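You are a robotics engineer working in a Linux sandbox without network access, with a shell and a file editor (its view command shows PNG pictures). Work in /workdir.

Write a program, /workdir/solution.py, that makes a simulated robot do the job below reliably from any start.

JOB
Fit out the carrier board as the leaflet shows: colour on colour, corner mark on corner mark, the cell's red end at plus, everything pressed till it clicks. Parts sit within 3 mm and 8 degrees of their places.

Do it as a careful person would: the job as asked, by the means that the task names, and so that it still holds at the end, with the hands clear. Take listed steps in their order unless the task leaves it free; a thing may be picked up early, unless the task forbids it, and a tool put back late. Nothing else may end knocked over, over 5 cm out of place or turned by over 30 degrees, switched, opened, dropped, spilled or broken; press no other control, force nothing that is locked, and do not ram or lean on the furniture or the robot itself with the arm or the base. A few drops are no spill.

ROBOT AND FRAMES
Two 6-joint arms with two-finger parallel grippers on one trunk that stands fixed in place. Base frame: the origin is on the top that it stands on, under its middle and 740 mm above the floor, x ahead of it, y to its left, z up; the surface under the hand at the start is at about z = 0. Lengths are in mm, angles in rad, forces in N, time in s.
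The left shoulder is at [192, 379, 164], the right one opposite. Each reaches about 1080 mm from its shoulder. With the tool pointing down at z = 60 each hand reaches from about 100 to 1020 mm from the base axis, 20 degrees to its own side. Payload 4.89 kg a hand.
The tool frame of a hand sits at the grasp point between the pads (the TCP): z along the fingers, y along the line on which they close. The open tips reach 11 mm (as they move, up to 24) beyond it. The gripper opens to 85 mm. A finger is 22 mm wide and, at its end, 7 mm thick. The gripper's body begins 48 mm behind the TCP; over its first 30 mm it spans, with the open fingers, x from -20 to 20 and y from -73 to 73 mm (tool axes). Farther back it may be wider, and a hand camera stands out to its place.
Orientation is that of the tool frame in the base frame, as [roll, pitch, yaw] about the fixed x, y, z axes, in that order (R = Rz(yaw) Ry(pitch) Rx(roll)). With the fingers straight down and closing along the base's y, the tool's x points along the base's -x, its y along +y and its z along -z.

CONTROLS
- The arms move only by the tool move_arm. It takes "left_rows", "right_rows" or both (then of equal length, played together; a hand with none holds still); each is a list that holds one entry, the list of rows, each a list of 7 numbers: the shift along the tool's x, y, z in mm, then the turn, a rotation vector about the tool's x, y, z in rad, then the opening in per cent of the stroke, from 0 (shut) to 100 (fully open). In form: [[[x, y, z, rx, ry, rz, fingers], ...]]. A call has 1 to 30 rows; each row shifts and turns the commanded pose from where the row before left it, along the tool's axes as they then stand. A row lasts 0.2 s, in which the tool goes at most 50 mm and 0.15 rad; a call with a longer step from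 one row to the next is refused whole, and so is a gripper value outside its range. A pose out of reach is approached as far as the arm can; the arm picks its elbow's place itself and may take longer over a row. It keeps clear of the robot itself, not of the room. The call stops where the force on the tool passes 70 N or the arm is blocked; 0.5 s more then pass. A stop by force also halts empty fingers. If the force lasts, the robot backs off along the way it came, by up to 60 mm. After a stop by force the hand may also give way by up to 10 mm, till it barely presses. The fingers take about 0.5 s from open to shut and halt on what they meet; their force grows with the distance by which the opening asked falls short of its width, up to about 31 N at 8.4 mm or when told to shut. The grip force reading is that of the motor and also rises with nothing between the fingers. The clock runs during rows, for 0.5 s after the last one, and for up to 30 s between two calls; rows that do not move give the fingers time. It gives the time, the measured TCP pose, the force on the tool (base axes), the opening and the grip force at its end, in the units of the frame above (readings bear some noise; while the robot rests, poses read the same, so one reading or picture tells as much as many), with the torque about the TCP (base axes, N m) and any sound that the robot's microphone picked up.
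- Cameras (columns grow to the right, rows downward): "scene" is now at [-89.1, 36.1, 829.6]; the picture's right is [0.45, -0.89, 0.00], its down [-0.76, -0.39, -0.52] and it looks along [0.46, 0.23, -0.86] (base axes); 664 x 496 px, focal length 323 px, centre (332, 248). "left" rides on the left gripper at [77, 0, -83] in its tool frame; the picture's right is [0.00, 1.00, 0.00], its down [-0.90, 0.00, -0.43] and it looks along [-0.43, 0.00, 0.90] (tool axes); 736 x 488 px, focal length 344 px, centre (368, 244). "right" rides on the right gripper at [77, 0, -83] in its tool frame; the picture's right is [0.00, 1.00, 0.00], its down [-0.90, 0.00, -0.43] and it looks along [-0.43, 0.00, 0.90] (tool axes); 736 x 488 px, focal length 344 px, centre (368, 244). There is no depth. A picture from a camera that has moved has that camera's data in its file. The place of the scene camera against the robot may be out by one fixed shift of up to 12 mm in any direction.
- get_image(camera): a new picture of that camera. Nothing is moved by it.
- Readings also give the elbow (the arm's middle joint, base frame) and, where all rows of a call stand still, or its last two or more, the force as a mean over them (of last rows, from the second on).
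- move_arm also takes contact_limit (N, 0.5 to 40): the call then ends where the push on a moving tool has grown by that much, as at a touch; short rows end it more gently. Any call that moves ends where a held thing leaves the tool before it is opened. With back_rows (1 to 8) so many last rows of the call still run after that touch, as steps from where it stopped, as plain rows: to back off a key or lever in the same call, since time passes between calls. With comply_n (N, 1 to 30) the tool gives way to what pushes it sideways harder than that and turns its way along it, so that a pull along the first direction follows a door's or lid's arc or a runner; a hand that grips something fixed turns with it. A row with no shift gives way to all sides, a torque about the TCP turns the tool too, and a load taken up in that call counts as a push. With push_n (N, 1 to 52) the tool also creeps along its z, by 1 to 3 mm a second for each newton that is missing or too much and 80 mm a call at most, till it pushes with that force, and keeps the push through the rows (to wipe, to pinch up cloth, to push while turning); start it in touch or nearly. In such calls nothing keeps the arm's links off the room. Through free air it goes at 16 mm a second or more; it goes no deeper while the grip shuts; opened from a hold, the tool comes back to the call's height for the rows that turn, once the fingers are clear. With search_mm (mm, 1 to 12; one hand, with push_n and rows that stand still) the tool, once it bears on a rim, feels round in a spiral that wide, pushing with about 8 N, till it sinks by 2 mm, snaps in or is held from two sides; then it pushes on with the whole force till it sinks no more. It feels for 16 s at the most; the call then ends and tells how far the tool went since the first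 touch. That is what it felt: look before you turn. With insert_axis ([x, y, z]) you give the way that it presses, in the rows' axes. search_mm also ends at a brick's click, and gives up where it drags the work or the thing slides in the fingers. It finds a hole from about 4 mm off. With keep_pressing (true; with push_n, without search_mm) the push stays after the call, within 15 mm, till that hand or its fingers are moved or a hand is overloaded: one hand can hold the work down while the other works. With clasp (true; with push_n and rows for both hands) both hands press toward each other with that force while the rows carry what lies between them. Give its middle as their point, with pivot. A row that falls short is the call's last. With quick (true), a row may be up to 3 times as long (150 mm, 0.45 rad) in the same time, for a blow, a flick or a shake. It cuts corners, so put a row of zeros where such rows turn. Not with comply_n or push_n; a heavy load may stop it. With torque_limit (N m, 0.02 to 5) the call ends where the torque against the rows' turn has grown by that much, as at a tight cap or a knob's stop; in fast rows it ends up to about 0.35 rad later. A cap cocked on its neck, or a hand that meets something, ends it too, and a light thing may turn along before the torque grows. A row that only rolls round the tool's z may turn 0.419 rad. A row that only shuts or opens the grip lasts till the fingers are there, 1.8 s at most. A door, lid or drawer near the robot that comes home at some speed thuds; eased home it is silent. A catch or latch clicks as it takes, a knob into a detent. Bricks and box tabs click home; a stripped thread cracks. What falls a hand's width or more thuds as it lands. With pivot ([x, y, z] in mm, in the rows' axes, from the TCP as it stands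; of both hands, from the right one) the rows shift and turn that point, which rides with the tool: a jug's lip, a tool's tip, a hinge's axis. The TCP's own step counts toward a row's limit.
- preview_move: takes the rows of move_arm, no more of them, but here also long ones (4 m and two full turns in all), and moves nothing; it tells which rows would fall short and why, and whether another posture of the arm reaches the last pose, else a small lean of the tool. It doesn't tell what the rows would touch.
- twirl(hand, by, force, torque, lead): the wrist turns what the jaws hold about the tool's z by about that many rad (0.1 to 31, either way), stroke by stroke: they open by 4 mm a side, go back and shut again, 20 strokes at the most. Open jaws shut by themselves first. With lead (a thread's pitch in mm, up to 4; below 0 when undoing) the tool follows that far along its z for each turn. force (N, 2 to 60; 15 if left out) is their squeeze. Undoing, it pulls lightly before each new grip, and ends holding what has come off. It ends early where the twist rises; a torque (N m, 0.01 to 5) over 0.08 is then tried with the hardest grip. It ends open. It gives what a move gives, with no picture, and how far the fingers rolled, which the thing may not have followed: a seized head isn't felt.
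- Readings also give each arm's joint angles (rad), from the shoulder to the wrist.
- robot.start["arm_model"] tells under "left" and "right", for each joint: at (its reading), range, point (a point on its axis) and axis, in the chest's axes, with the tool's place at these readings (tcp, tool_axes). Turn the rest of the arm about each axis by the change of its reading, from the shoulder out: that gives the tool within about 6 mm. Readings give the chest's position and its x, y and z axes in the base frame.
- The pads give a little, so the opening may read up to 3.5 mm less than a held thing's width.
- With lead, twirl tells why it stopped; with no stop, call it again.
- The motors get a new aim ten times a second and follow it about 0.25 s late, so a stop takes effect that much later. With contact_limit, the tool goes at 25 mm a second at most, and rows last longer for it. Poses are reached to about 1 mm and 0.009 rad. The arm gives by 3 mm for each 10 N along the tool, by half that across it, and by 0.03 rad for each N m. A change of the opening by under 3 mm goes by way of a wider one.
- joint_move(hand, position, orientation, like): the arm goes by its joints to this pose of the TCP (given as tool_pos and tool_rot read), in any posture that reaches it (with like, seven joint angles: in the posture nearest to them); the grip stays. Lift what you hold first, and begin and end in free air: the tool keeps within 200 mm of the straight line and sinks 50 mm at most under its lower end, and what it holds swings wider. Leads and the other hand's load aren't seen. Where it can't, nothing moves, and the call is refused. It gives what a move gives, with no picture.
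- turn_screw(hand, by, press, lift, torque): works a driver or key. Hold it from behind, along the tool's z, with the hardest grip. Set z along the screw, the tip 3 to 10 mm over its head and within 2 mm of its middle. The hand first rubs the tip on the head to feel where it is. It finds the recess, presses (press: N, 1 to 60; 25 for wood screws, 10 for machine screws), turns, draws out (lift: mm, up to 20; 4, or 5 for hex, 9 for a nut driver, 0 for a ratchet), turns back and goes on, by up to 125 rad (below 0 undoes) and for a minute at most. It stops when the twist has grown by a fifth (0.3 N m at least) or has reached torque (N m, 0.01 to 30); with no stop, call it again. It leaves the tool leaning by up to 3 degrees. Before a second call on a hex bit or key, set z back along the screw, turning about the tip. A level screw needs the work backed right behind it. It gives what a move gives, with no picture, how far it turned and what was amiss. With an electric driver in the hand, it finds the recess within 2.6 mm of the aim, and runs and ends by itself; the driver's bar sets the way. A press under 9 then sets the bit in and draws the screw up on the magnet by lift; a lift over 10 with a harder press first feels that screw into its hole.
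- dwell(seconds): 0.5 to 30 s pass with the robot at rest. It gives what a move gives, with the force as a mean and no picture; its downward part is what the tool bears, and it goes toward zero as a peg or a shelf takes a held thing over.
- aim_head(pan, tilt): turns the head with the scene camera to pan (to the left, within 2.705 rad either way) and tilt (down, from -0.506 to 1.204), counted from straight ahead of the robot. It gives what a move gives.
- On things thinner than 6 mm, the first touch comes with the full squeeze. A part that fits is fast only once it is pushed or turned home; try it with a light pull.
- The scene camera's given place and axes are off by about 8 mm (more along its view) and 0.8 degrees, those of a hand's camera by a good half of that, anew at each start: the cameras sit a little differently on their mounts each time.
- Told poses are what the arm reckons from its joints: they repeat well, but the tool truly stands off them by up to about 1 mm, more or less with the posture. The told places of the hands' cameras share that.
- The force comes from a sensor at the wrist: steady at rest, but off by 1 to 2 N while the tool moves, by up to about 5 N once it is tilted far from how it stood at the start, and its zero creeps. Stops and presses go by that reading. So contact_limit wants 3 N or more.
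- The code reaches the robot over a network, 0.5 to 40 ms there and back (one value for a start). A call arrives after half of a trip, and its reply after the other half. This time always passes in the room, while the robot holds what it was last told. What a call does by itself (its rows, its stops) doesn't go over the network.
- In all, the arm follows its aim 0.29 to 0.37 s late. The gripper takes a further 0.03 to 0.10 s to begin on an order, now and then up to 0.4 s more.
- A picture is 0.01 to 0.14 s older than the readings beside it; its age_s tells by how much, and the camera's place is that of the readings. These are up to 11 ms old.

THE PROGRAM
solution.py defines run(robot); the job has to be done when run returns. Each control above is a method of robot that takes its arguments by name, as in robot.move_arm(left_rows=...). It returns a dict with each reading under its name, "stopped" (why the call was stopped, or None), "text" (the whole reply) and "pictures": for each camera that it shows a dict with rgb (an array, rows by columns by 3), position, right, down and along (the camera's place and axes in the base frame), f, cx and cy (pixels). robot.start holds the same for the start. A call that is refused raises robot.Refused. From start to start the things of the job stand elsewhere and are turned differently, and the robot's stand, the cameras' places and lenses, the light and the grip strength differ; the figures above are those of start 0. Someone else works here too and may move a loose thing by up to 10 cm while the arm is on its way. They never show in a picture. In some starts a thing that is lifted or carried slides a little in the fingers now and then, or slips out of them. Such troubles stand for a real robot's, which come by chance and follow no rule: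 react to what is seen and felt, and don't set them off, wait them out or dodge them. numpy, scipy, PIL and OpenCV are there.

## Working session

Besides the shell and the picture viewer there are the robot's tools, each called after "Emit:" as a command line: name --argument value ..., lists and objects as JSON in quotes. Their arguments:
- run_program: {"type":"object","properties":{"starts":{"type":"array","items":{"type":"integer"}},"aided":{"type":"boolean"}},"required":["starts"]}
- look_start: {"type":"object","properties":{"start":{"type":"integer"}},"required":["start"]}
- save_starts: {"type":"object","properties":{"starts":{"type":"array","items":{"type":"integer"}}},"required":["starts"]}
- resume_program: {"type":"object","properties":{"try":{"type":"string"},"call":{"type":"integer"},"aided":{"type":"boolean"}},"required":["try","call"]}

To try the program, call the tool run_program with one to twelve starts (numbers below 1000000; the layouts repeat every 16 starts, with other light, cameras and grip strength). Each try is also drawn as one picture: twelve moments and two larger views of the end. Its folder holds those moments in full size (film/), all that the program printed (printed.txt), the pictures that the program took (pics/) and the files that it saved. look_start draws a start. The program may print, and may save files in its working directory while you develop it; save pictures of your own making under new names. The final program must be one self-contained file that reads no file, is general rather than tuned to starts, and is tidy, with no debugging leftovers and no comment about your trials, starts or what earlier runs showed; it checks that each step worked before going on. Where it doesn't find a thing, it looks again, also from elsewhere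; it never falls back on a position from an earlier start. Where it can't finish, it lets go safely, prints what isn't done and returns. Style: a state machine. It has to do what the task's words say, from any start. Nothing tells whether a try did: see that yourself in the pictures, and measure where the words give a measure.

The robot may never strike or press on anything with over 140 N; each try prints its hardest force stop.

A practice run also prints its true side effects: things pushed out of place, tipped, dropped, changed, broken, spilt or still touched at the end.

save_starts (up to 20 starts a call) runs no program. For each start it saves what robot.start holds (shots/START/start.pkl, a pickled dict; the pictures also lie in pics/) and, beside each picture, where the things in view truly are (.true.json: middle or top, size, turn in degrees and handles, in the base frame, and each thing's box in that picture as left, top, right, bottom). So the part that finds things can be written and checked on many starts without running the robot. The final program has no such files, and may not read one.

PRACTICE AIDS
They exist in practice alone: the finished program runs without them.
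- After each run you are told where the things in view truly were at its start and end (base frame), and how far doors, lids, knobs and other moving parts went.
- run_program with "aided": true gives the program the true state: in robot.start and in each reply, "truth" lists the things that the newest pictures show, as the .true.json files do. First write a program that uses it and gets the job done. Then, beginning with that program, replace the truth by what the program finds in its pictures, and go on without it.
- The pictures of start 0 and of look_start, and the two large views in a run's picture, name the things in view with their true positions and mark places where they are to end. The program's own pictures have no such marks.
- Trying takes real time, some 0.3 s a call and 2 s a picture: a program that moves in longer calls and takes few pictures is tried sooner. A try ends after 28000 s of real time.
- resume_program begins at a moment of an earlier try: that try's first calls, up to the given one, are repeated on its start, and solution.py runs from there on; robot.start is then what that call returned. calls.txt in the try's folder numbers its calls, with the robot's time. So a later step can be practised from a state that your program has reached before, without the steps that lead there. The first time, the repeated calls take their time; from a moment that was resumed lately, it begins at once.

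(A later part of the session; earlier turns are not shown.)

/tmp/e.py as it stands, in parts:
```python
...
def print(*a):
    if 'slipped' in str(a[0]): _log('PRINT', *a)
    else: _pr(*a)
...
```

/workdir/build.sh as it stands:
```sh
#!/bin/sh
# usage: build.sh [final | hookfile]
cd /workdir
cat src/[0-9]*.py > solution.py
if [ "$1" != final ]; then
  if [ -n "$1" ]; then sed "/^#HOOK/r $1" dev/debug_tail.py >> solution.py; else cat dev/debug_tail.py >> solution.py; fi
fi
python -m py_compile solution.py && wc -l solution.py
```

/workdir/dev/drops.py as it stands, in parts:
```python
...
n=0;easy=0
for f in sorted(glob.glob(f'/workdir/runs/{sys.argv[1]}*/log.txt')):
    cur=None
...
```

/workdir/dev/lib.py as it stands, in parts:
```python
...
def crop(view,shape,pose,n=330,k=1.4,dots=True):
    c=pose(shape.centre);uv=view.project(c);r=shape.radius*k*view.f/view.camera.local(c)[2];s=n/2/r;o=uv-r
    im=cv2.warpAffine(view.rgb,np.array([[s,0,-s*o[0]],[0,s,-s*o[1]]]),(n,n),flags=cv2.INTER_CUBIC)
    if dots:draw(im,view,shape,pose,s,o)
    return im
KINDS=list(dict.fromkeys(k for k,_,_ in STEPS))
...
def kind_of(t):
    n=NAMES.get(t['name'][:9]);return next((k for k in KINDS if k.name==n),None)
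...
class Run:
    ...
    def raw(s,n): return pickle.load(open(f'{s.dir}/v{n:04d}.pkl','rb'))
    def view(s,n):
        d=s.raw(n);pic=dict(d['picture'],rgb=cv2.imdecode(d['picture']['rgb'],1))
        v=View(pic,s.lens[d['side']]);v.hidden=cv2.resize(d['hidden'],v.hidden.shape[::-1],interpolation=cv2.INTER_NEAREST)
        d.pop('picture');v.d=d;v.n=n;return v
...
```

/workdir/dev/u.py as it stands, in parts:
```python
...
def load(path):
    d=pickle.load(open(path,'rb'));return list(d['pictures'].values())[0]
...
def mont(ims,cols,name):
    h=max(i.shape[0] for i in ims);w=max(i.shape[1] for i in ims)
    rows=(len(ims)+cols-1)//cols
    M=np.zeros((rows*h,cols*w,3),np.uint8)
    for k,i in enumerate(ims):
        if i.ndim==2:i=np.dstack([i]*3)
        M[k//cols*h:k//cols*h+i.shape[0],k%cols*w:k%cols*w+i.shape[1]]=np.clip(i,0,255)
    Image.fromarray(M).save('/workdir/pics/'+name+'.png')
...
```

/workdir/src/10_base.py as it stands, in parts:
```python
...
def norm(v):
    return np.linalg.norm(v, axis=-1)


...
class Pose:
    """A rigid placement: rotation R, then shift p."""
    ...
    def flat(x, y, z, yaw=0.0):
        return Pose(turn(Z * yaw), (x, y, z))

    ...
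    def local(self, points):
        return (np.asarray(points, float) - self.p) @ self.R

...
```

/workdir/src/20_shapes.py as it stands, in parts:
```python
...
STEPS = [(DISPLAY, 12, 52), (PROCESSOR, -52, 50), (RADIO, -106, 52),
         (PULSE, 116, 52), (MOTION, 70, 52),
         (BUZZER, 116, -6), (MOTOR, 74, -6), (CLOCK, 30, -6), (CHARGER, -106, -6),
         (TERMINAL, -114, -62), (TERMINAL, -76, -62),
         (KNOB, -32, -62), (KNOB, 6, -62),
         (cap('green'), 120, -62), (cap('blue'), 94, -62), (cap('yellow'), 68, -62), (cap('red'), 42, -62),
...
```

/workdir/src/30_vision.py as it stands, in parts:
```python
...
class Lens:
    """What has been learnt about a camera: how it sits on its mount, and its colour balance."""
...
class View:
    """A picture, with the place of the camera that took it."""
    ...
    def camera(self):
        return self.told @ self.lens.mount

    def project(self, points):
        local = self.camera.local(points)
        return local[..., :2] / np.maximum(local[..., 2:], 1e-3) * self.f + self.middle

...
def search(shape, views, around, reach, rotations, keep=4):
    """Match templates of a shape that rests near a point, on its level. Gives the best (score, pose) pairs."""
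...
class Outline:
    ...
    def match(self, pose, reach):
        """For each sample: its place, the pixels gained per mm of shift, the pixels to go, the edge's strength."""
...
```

```bash
cd /workdir/dev; cat > piccrop.py <<'E'
# usage: piccrop.py RUN x y z halfwidth n1 n2 ...   (crops of a run's own pictures round a point)
from lib import *
import json
d=sorted(glob.glob(f'/workdir/runs/{sys.argv[1]}*'))[0]; c=np.array(sys.argv[2:5],float); hw=float(sys.argv[5]); ims=[]
for n in sys.argv[6:]:
    f=glob.glob(f'{d}/pics/{int(n):03d}_*.json')[0]; pic=json.load(open(f)); pic['rgb']=cv2.imread(f[:-5]+'.png')[...,::-1]
    v=View(pic,Lens()); uv=v.project(c); r=hw*v.f/v.camera.local(c)[2]; s=330/2/r; o=uv-r
    im=cv2.warpAffine(v.rgb,np.array([[s,0,-s*o[0]],[0,s,-s*o[1]]]),(330,330),flags=cv2.INTER_CUBIC); cv2.putText(im,n,(4,16),0,.5,(255,255,0),1); ims.append(im)
mont(ims,4,'a')
E
ls ../runs/025_start201/pics | grep png | sed -n 45,85p | tr '\n' ' '; python piccrop.py 025_start201 223 88 10 50 269 272 285 374
```

```text
218_left.png 227_left.png 230_left.png 233_left.png 240_right.png 256_left.png 259_left.png 262_left.png 266_left.png 269_left.png 272_left.png 279_left.png 282_left.png 285_left.png 291_left.png 294_left.png 298_left.png 304_left.png 307_left.png 310_left.png 317_left.png 320_left.png 323_left.png 330_left.png 333_left.png 336_left.png 342_left.png 345_left.png 349_left.png 355_left.png 358_left.png 361_left.png 368_left.png 371_left.png 374_left.png 387_left.png 390_left.png 393_left.png 400_left.png 407_left.png 415_left.png 
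```

View /workdir/pics/a.png

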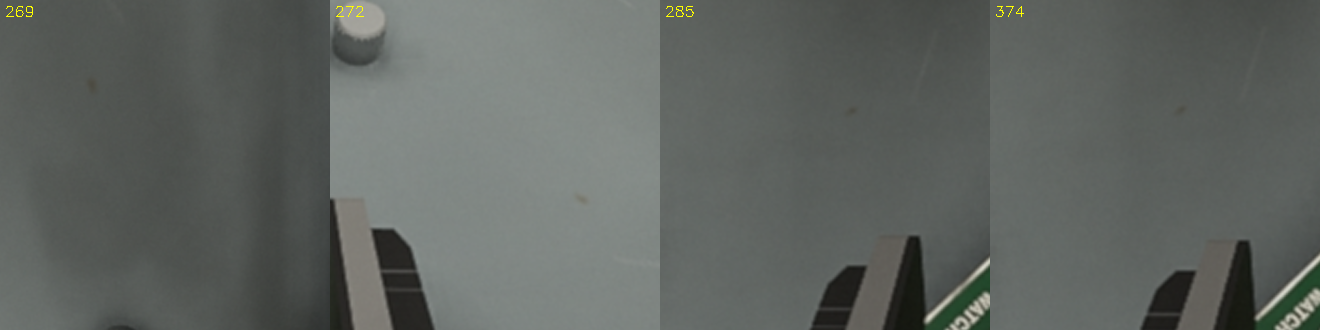

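```bash
cd /workdir/dev; python - <<'E'
from lib import *
d='/workdir/runs/025_start201/pics/'
ims=[]
for n in (259,262,266,272,285,298,374,387,393):
    im=cv2.imread(glob.glob(f'{d}{n:03d}_*.png')[0])[...,::-1][0:400,110:620].copy(); cv2.putText(im,str(n),(4,16),0,.5,(255,255,0),1); ims.append(im)
mont(ims,3,'a')
E
```

```text
(no output)
```

View /workdir/pics/a.png

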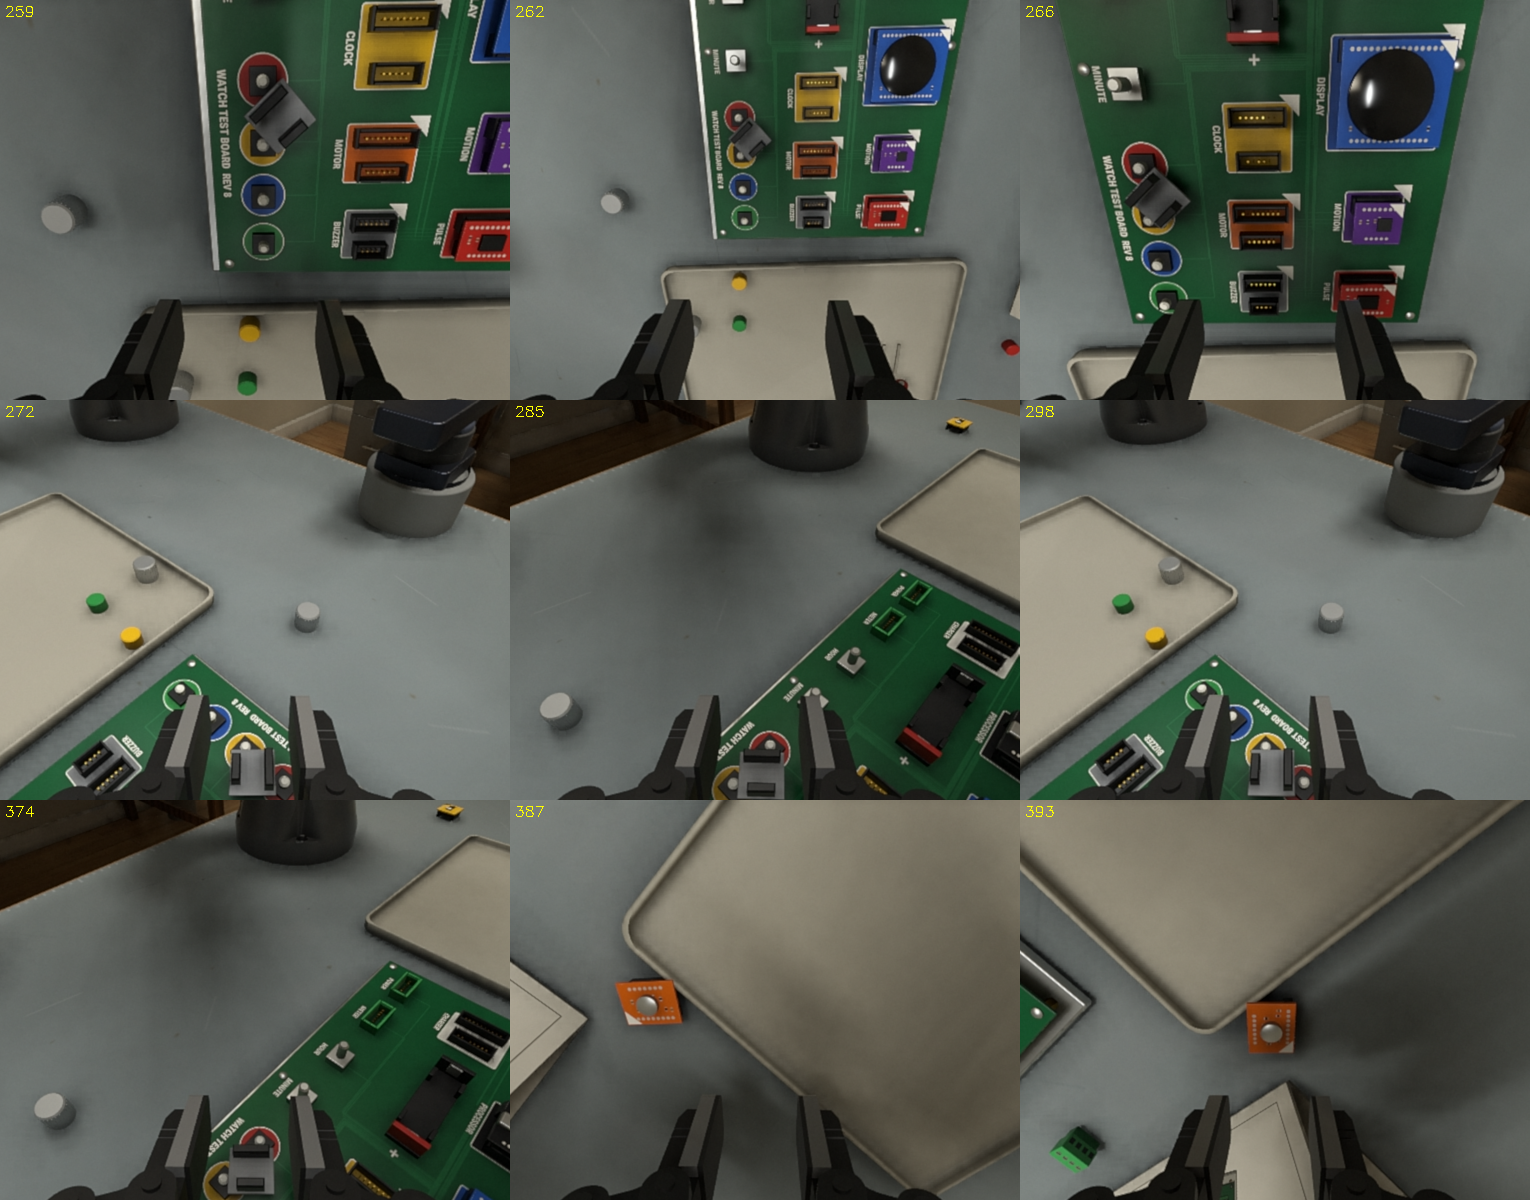

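```bash
cd /workdir; ./build.sh
```

```text
2045 solution.py
```

Emit:
run_program --starts '[201,203]' --aided true

```text
start 201: the program ran to its end; ended at 1000 s after 633 calls; force stops 0; side effects: none; picture: runs/026_start201/film.png
truly, at the start (base frame, mm): green carrier board middle [371.0, 132.0, 18.0], turned -89.0 degrees; teal radio module middle [428.0, 395.0, 11.0], turned 29.0 degrees; black processor module middle [346.0, 433.0, 11.0], turned -147.0 degrees; blue display module middle [198.0, 257.0, 7.0], turned 175.0 degrees; purple motion sensor module middle [321.0, 325.0, 10.0], turned 92.0 degrees; red pulse sensor module middle [452.0, 468.0, 10.0], turned -72.0 degrees; white charging module middle [350.0, 590.0, 7.0], turned -114.0 degrees; orange vibration module middle [524.0, 342.0, 9.0], turned -130.0 degrees; grey buzzer module middle [265.0, 419.0, 14.0], turned 106.0 degrees; green terminal block middle [516.0, 187.0, 10.0], turned -7.0 degrees; green terminal block middle [410.0, -232.0, 14.0], turned 138.0 degrees; knurled silver knob middle [253.0, -108.0, 12.0], turned 143.0 degrees; knurled silver knob middle [201.0, 22.0, 8.0], turned 113.0 degrees; red button cap middle [580.0, -138.0, 5.0], turned -33.0 degrees; blue lithium cell middle [474.0, -208.0, 11.0], turned 92.0 degrees; module tray middle [370.0, 430.0, 6.0], turned -90.0 degrees
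truly, at the end (base frame, mm): green carrier board middle [371.0, 132.0, 18.0], turned -89.0 degrees; teal radio module middle [421.0, 238.0, 25.0], turned -89.0 degrees; black processor module middle [421.0, 184.0, 25.0], turned -89.0 degrees; blue display module middle [423.0, 120.0, 25.0], turned -89.0 degrees; purple motion sensor module middle [424.0, 62.0, 24.0], turned -90.0 degrees; red pulse sensor module middle [425.0, 16.0, 25.0], turned -90.0 degrees; white charging module middle [364.0, 238.0, 25.0], turned -89.0 degrees; yellow clock module middle [366.0, 102.0, 25.0], turned -89.0 degrees; orange vibration module middle [366.0, 58.0, 25.0], turned -88.0 degrees; grey buzzer module middle [366.0, 16.0, 28.0], turned -89.0 degrees; green terminal block middle [308.0, 207.0, 29.0], turned -89.0 degrees; green terminal block middle [307.0, 245.0, 29.0], turned -89.0 degrees; knurled silver knob middle [309.0, 125.0, 33.0], turned 169.0 degrees; knurled silver knob middle [309.0, 163.0, 33.0], turned 133.0 degrees; yellow button cap middle [310.0, 63.0, 28.0], turned -50.0 degrees; green button cap middle [311.0, 11.0, 28.0], turned -88.0 degrees
[120] pick: the fingers closed to 31.2 mm on a part of 36 mm
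[239] The buzzer slipped out of the fingers.
fitted 18 calls 633 sim 1000.1 real 825 cpu 154

start 203: the program ran to its end; ended at 1137 s after 660 calls; force stops 0; side effects: none; picture: runs/026_start203/film.png
truly, at the start (base frame, mm): green carrier board middle [380.0, 30.0, 18.0], turned -90.0 degrees; teal radio module middle [253.0, -7.0, 7.0], turned 100.0 degrees; black processor module middle [170.0, 73.0, 7.0], turned -166.0 degrees; blue display module middle [414.0, 325.0, 11.0], turned -81.0 degrees; red pulse sensor module middle [285.0, 260.0, 10.0], turned 58.0 degrees; white charging module middle [395.0, 415.0, 11.0], turned 159.0 degrees; yellow clock module middle [507.0, 129.0, 7.0], turned -18.0 degrees; orange vibration module middle [549.0, 314.0, 7.0], turned -58.0 degrees; grey buzzer module middle [565.0, 373.0, 10.0], turned -77.0 degrees; green terminal block middle [439.0, -336.0, 14.0], turned -79.0 degrees; green terminal block middle [149.0, -237.0, 10.0], turned 148.0 degrees; knurled silver knob middle [515.0, 7.0, 8.0], turned -175.0 degrees; knurled silver knob middle [330.0, -354.0, 12.0], turned 85.0 degrees; green button cap middle [624.0, -199.0, 5.0], turned -85.0 degrees; blue lithium cell middle [557.0, -312.0, 7.0], turned -153.0 degrees; test board leaflet middle [649.0, 42.0, 133.0], turned -86.0 degrees
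truly, at the end (base frame, mm): green carrier board middle [380.0, 30.0, 18.0], turned -90.0 degrees; teal radio module middle [432.0, 136.0, 25.0], turned -90.0 degrees; black processor module middle [430.0, 82.0, 25.0], turned -90.0 degrees; blue display module middle [432.0, 18.0, 25.0], turned -90.0 degrees; purple motion sensor module middle [432.0, -40.0, 24.0], turned -90.0 degrees; red pulse sensor module middle [432.0, -86.0, 25.0], turned -90.0 degrees; white charging module middle [374.0, 136.0, 25.0], turned -90.0 degrees; yellow clock module middle [374.0, 0.0, 25.0], turned -90.0 degrees; orange vibration module middle [374.0, -44.0, 25.0], turned -89.0 degrees; grey buzzer module middle [374.0, -86.0, 28.0], turned -91.0 degrees; green terminal block middle [318.0, 106.0, 29.0], turned -90.0 degrees; green terminal block middle [318.0, 144.0, 29.0], turned -90.0 degrees; knurled silver knob middle [318.0, 62.0, 33.0], turned -163.0 degrees; knurled silver knob middle [318.0, 24.0, 33.0], turned 142.0 degrees; red button cap middle [318.0, -12.0, 28.0], turned 178.0 degrees; yellow button cap middle [318.0, -38.0, 28.0], turned 141.0 degrees
[324] The charger slipped out of the fingers.
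[502] pick: the fingers did not get down beside the part
[518] The green cap slipped out of the fingers.
fitted 18 calls 660 sim 1136.7 real 904 cpu 182
```

```bash
cd /workdir; cat dev/f.sh; grep -n -B16 -A12 "PRINT pick" runs/026_start201/log.txt | cut -d- -f2- | sed 's/  */ /g' | cut -c1-210 | grep -v "^find_part\|=find_part\|picture"; echo ------; grep -B9 -A40 "PRINT pick" runs/026_start203/log.txt | sed 's/  */ /g' | cut -c1-190 | grep -v "^find_part\|=find_part\|picture"
```

```text
#!/bin/sh
grep -v 'picture\|^[a-z_]* \[\|=find_part\|=recov\|=carry\|=next_step\|=press' | sed "s/  */ /g; s/ cpu [0-9.]*$//; s/{'contact_limit': \([0-9]*\)}/cl\1/; s/stopped in row/STOP/; s/ (\(left\|right\) hand)//; s/hand out of reach, approached as far as the arm can/OOR/; s/, 'comply_n': 2//; s/ near \[.*//" | cut -c1-${1:-165}
inspect [radio] t=206.1
 109 l n8 [475.6 356.7 86.6] F [-0.1 0.3 0.3] w49.9/50.0 g0 
 112 l n8 [434.1 456.7 86.6] F [ 0.2 -0.1 0.4] w49.9/50.0 g0 
 =inspect radio:0.65<[427.8 395.7 3.9] y28.8 t0.0> ERR [-0.2 0.7 -0.1] yaw -0.2 tt 0 near ['motor:0.22', 'red cap:0.33', 'pulse sensor:0.70'] cpu 2.8
choose_grasp [radio] t=211.7
 =choose_grasp left direct cost 0.6 w36.0 open 44.0 lean 0 [ 0. 0. -5.] <[-106. 52. 0.4] y0.0 t0.0> cpu 0.1
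pick [radio] t=211.7
 115 l n6 [427.7 395. 77.2] F [0.1 0.8 0.3] w43.9/44.0 g0 
 117 l n3 [427.2 396. 53.8] F [-0.2 0.7 0.5] w43.9/44.0 g0 
 118 l n9 [427.5 395.4 31.2] F [-0.4 0.1 0.5] w43.9/44.0 g0 {'contact_limit': 5}
 119 l n3 [427.5 395.3 31.2] F [-0.2 0.3 0.5] w31.2/31.0 g0 
 120 l n3 [427.5 395.3 31.2] F [-0.3 0.4 0.6] w43.9/44.0 g0 
 =pick score=0.75 <[427.8 395.8 3.9] y28.8 t0.0> ERR [-0.2 0.8 -0.1] yaw -0.2 tt 0 cpu 0.1
181:PRINT pick: the fingers closed to 31.2 mm on a part of 36 mm
recover [radio] t=222.8
 121 l n5 [427.7 395.2 80.2] F [-0.2 0.2 -0.1] w43.9/44.0 g0 
 =recover cpu 0.0
inspect [radio] t=224.4
 123 l n4 [475.1 356.6 86.6] F [-0.4 0.6 0.5] w43.9/44.0 g0 
 126 l n8 [433.3 456.4 86.4] F [0. 0.3 0.6] w43.9/44.0 g0 
 =inspect radio:0.00<[438.2 412.8 13.5] y-161.2 t35.0> ERR [94.5 -4.5 0.8] yaw 159.8 tt 0 near ['motor:0.22', 'red cap:0.33', 'pulse sensor:0.70', 'red cap:0.31'] cpu 3.2
------
choose_grasp [green cap] t=868.8
 =choose_grasp right direct cost 5.0 w14.0 open 22.0 lean -12 [ 0. 0. -0.5] <[120. -62. 4.4] y30.0 t0.0> cpu 1.3
pick [green cap] t=868.8
 498 r n30 [ 619.1 -309.3 80.6] F [-0.5 0.4 0.6] w22.4/22.0 g0 
 499 r n13 [ 625. -203.9 74.8] F [ 0. -0.2 0.2] w22.4/22.0 g0 
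 501 r n3 [ 624.7 -202.9 52.3] F [-0.4 0. 0.9] w22.4/22.0 g0 
 502 r n9 [ 625.3 -203.7 32.5] F [-0.2 -0.5 1. ] w22.4/22.0 g0 {'contact_limit': 5} stopped in row 9 (right hand): touch
 =pick score=0.67 <[ 624.4 -198.5 -0.7] y-84.2 t0.0> ERR [ 0.4 0.5 -0.7] yaw 0.0 tt 0 cpu 0.3
PRINT pick: the fingers did not get down beside the part
recover [green cap] t=884.9
 503 r n5 [ 624.4 -204. 80.2] F [0.3 0.1 0.3] w22.4/22.0 g0 
 =recover cpu 0.0
inspect [green cap] t=886.6
 505 r n29 [ 585.3 -245.7 81. ] F [-0.3 0.2 0.6] w22.4/22.0 g0 
 508 r n18 [ 618.9 -259.1 80. ] F [0.1 0.2 0.6] w22.4/22.0 g0 
 =inspect green cap:0.68<[ 624.4 -198.6 -0.5] y15.2 t0.0> ERR [ 0.4 0.4 -0.5] yaw 0.0 tt 0 near ['knob:0.26', 'knob:0.25', 'charger:0.24', 'knob:0.20'] cpu 1.1
choose_grasp [green cap] t=897.8
 =choose_grasp right direct cost 7.9 w14.0 open 22.0 lean -12 [-4. 0. -0.5] <[120. -62. 4.4] y-0.0 t0.0> cpu 1.4
pick [green cap] t=897.8
 511 r n30 [ 570.8 -283.6 77.1] F [-0.1 -0.2 0. ] w22.4/22.0 g0 
 512 r n10 [ 622. -207.2 74.9] F [-0.7 -0.8 0.2] w22.4/22.0 g0 
 514 r n3 [ 622.8 -206.9 51.6] F [-0.8 0.4 0.4] w22.4/22.0 g0 
 515 r n9 [ 622.2 -207.8 29.6] F [-0.1 0.1 0.6] w22.4/22.0 g0 {'contact_limit': 5}
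 516 r n3 [ 622.1 -207.8 30.7] F [-0.7 0.1 3.9] w13.3/9.0 g11 
 =pick score=0.74 <[ 624.7 -198.5 -0.5] y-104.8 t0.0> ERR [ 0.7 0.5 -0.5] yaw 0.0 tt 0 cpu 0.2
carry [green cap] t=914.6
 517 r n7 [ 622.7 -207.7 39.5] F [-0.5 0.1 0. ] w7.7/9.0 g0 stopped in row 4 (right hand): the held thing left the tool
 518 r n3 [ 622.5 -207.7 39.6] F [-0.3 0.4 0. ] w7.7/9.0 g0 
 =carry cpu 0.0
slipped [green cap] t=917.0
PRINT The green cap slipped out of the fingers.
 519 r n3 [ 622.6 -207.7 39.6] F [-0.5 0.1 0.2] w19.6/20.0 g0 
 520 r n6 [ 622.4 -207.7 84.4] F [-0.6 0. 0.2] w19.6/20.0 g0 
 =slipped cpu 0.0
inspect [green cap] t=920.3
 522 r n27 [ 585.6 -245.2 84.1] F [-0.6 0.2 0.3] w19.6/20.0 g0 
 525 r n19 [ 597.5 -268. 70.5] F [-0.9 -0.4 0.8] w19.6/20.0 g0 
 =inspect green cap:0.66<[ 624.9 -198.9 -0.6] y13.7 t4.3> ERR [ 0.6 0.1 -1.2] yaw 0.0 tt 0 near ['knob:0.26', 'knob:0.25', 'charger:0.24', 'knob:0.20'] cpu 1.1
choose_grasp [green cap] t=931.4
 =choose_grasp right direct cost 8.0 w14.0 open 22.0 lean -12 [ 0. 0. -0.5] <[120. -62. 4.4] y45.0 t0.0> cpu 1.5
```

```bash
cd /workdir/dev; python piccrop.py 026_start203 624 -199 5 70 505 508 500 513; grep -A12 "cost 8.0 w14" ../runs/026_start203/log.txt | ./f.sh; grep "=choose" ../runs/021_start11/log.txt | sed -n 14,15p | ./f.sh
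```

```text
 =choose_grasp right direct cost 8.0 w14.0 open 22.0 lean -12 [ 0. 0. -0.5] <[120. -62. 4.4] y45.0 t0.0>
 528 r n30 [ 571.9 -255. 74.9] F [-1.1 0.1 0.5] w21.9/22.0 g0 
 529 r n12 [ 621.1 -204.7 74.8] F [-0.4 -0.4 0.1] w21.9/22.0 g0 
 531 r n3 [ 622.9 -204.7 52. ] F [-0.6 -0.9 0.5] w21.9/22.0 g0 
 532 r n9 [ 624.4 -203.6 30.1] F [0.1 0.2 0.9] w21.9/22.0 g0 cl5
 533 r n3 [ 624.4 -203.6 30. ] F [0.1 0.1 0.7] w13.9/9.0 g11 
 =pick score=0.78 <[ 624.9 -198.5 -0.6] y-71.2 t4.3> ERR [ 0.6 0.5 -1.2] yaw 0.0 tt 0
 534 r n7 [ 624.3 -203.7 79.6] F [0.6 0.2 0.4] w13.9/9.0 g13 
 536 r n22 [321. -95.3 80.7] F [0. 0.3 0.5] w13.9/9.0 g13 
 =choose_grasp right direct cost 0.0 w18.0 open 26.0 lean 0 [ 0. 0. -6.] <[ 6. -62. 6.7] y-15.0 t0.0>
 =choose_grasp right direct cost 0.0 w18.0 open 26.0 lean 0 [ 0. 0. -6.] <[ 6. -62. 6.7] y-165.0 t0.0>Traceback (most recent call last):
  File "/workdir/dev/piccrop.py", line 6, in <module>
    f=glob.glob(f'{d}/pics/{int(n):03d}_*.json')[0]; pic=json.load(open(f)); pic['rgb']=cv2.imread(f[:-5]+'.png')[...,::-1]
      ~~~~~~~~~~~~~~~~~~~~~~~~~~~~~~~~~~~~~~~~~~^^^
IndexError: list index out of range
```

View /workdir/pics/a.png

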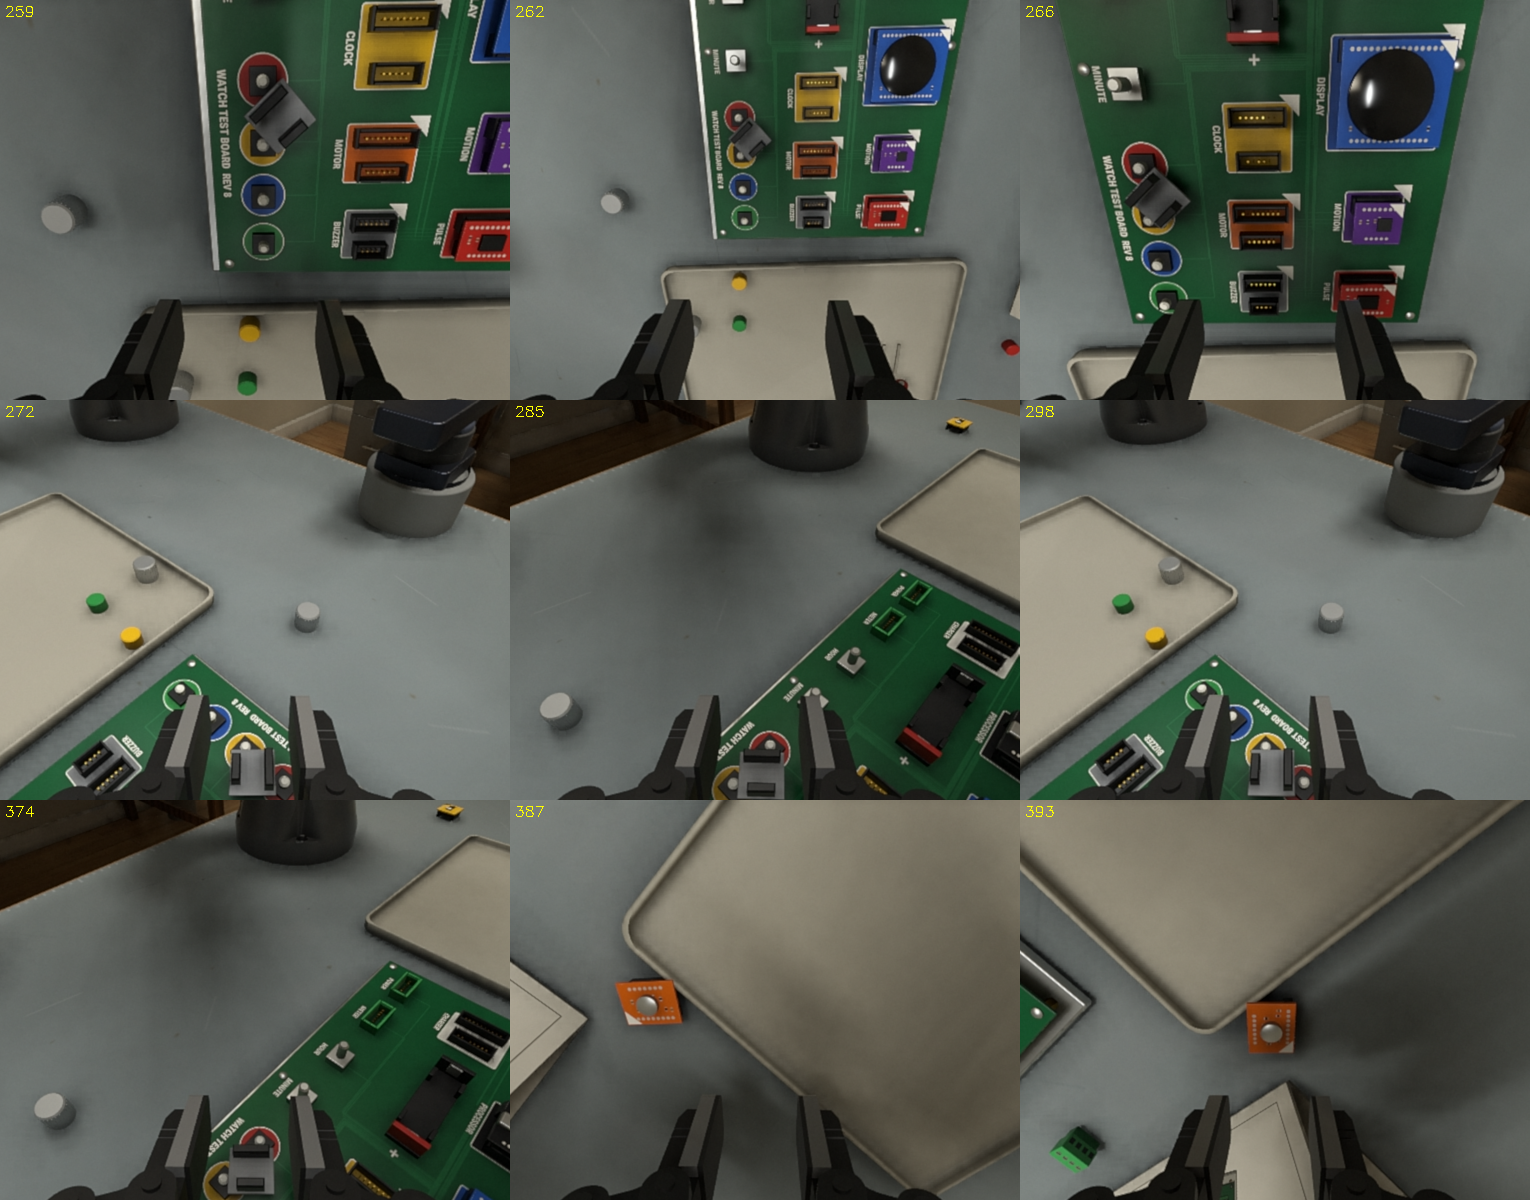

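```bash
cd /workdir/dev; python piccrop.py 026_start203 624 -199 5 70 506 509 500 513 && grep "=choose" ../runs/021_start11/log.txt | grep "120. -62" | ./f.sh
```

```text
Traceback (most recent call last):
  File "/workdir/dev/piccrop.py", line 6, in <module>
    f=glob.glob(f'{d}/pics/{int(n):03d}_*.json')[0]; pic=json.load(open(f)); pic['rgb']=cv2.imread(f[:-5]+'.png')[...,::-1]
      ~~~~~~~~~~~~~~~~~~~~~~~~~~~~~~~~~~~~~~~~~~^^^
IndexError: list index out of range
```

```bash
cd /workdir/dev; python - <<'E'
from lib import *
r=Run('026_start203'); k=STEPS[13][0]
ims=[crop(r.view(n),k.shape,Pose.flat(624.4,-198.5,0),330,8) for n in r.ids if 499<n<515]
mont(ims,4,'a')
E
grep "=choose" ../runs/021_start11/log.txt | grep "120.  *-62" | ./f.sh
```

```text
 =choose_grasp right direct cost 4.9 w14.0 open 22.0 lean -12 [ 0. 0. -0.5] <[120. -62. 4.4] y15.0 t0.0>
```

View /workdir/pics/a.png

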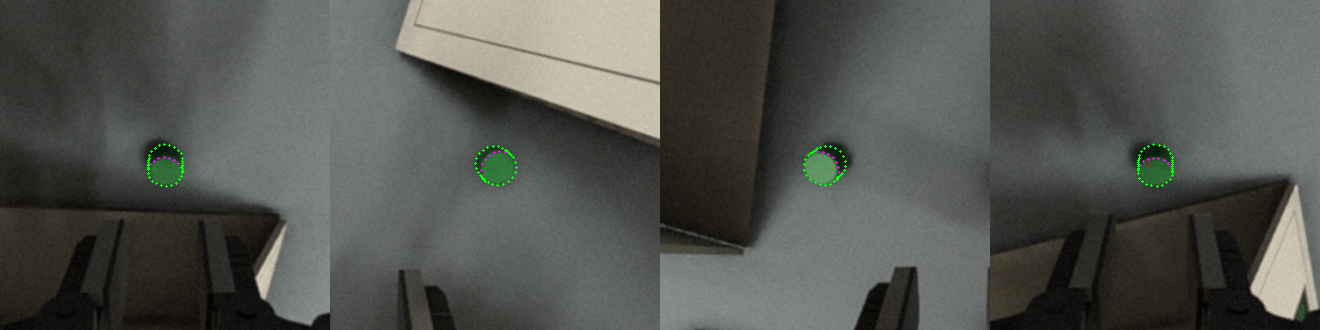

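```bash
cd /workdir/dev; cat > touches.py <<'E'
import re,glob,sys,numpy as np
for f in sorted(g for a in sys.argv[1:] for g in glob.glob(f'/workdir/runs/{a}*/log.txt')):
    L=open(f).read().split('\n')
    for i,l in enumerate(L):
        if l.startswith(' =choose'): ch=l
        if l.startswith(' =inspect'): ins=l
        if 'did not get down beside' in l:
            mv=[x for x in L[i-4:i] if re.match(r'\s+\d+ [lr] n',x)][-2:]
            P=[np.array(re.search(r'\[(.*?)\]',x).group(1).split(),float) for x in mv]
            print(f.split('/')[-2][1:].replace('_start',':'),mv[-1].split()[0],re.search(r'=inspect (.*?)<',ins).group(1),re.search(r' t([\d.]+)>',ins).group(1),re.sub(' +',' ',re.search(r'(lean.*?\])',ch).group(1)),'at',P[-1].round(),'went',round(P[0][2]-P[-1][2],1),re.sub(' +',' ',re.search(r'F (\[.*?\])',mv[-1]).group(1)),re.findall(r'row (\d+)',mv[-1]),re.findall(r' n(\d+)',mv[-1]))
E
python touches.py 019 020 021 022 024 026
```

```text
19:3 705 green cap:0.48 89.1 lean -22 [-7.5 0. -4.5] at [209. 526.  51.] went 10.8 [0. 1.5 0.8] ['7'] ['9']
21:13 221 buzzer:0.76 0.0 lean 0 [ 0. 0. -5.] at [528. 217.  35.] went 15.3 [ 0.1 -0.2 -1. ] ['8'] ['9']
24:48 897 red cap:0.63 0.0 lean 12 [ 0. 0. -0.5] at [505. 258.  51.] went 20.6 [0.1 0.8 0.8] ['9'] ['9']
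24:49 734 terminal block:0.56 89.2 lean 90 [0. 0. 1.] at [304. -50.  54.] went 17.7 [0. 0.6 2.1] ['9'] ['9']
24:49 746 terminal block:0.43 101.9 lean 90 [0. 0. 1.] at [301. -54.  55.] went 17.1 [-0.5 0.8 0.9] ['9'] ['9']
24:49 761 terminal block:0.56 90.2 lean -90 [0. 0. 1.] at [304. -50.  55.] went 18.0 [-0.5 1. 1.3] ['9'] ['9']
24:49 775 terminal block:0.61 89.6 lean 90 [0. 0. 1.] at [304. -50.  54.] went 18.4 [0.3 0.4 1.2] ['9'] ['9']
24:49 787 terminal block:0.53 89.8 lean 115 [0. 0. 1.] at [311. -41.  51.] went 19.1 [ 1.5 -0.2 2.7] ['9'] ['9']
24:49 801 terminal block:0.58 89.9 lean -90 [4. 0. 1.] at [301. -53.  55.] went 17.9 [-1.5 -0.2 0.2] ['9'] ['9']
24:49 865 knob:0.54 178.3 lean -115 [-4. 0. 0.] at [ 319. -169.   44.] went 18.1 [0.4 2.9 3. ] ['9'] ['9']
24:50 1150 red cap:0.73 0.0 lean 0 [ 0. 0. -4.5] at [ 439. -367.   31.] went 22.1 [-0.7 -0.4 1.6] ['9'] ['9']
26:203 502 green cap:0.71 0.0 lean -12 [ 0. 0. -0.5] at [ 625. -204.   32.] went 19.8 [-0.2 -0.5 1. ] ['9'] ['9']
```

```bash
cd /workdir/dev; cat > roundset.py <<'E'
# collect inspect pairs of caps/knobs with true tilt
from lib import *
import re
out=[]
for d in sorted(glob.glob('/workdir/runs/02[1246]*')+glob.glob('/workdir/runs/019*')):
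    if not os.path.exists(d+'/log.txt'): continue
    r=Run(d.split('/')[-1]); pics=[]
    for l in open(d+'/log.txt'):
        if ' picture ' in l: pics.append(int(l.split()[0]))
        m=re.match(r' =inspect (\w+ cap|knob):([\d.]+)<\[(.*?)\] y(\S+) t([\d.]+)> ERR \[(.*?)\].* tt (\d+)',l)
        if m and float(m.group(2))>=.4 and norm(np.array(m.group(6).split(),float)[:2])<4:
            out.append((d.split('/')[-1],pics[-2:],m.group(1),float(m.group(2)),np.array(m.group(3).split(),float),float(m.group(5)),int(m.group(7))))
pickle.dump(out,open('roundset.pkl','wb'))
import collections
print(len(out),collections.Counter((o[2][-4:],round(o[5]/30)*30,round(o[6]/30)*30) for o in out))
ims=[];seen=set()
for o in out:
    key=(o[0],o[2],round(o[6]/45))
    if o[6]>45 and key not in seen:
        seen.add(key); r=Run(o[0]); k=next(k for k in KINDS if k.name==o[2])
        for n in o[1]:
            v=r.view(n); t=min([t for t in r.raw(o[1][1])['truth'] if kind_of(t) is k],key=lambda t:norm(t['centre']-o[4]))
            im=crop(v,k.shape,Pose(np.eye(3),t['centre']-k.shape.centre),130,1.5,False); cv2.putText(im,f'{o[5]:.0f}/{o[6]}',(2,12),0,.4,(255,255,0),1); ims.append(im)
mont(ims,10,'a')
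E
python roundset.py
```

```text
299 Counter({(' cap', 0, 0): 151, ('knob', 0, 0): 87, (' cap', 0, 180): 27, (' cap', 90, 90): 8, ('knob', 0, 90): 7, ('knob', 30, 180): 4, (' cap', 60, 120): 3, ('knob', 90, 90): 2, ('knob', 30, 90): 2, (' cap', 120, 90): 1, ('knob', 150, 180): 1, ('knob', 30, 30): 1, (' cap', 60, 90): 1, (' cap', 0, 150): 1, (' cap', 30, 150): 1, (' cap', 30, 180): 1, (' cap', 150, 150): 1})
```

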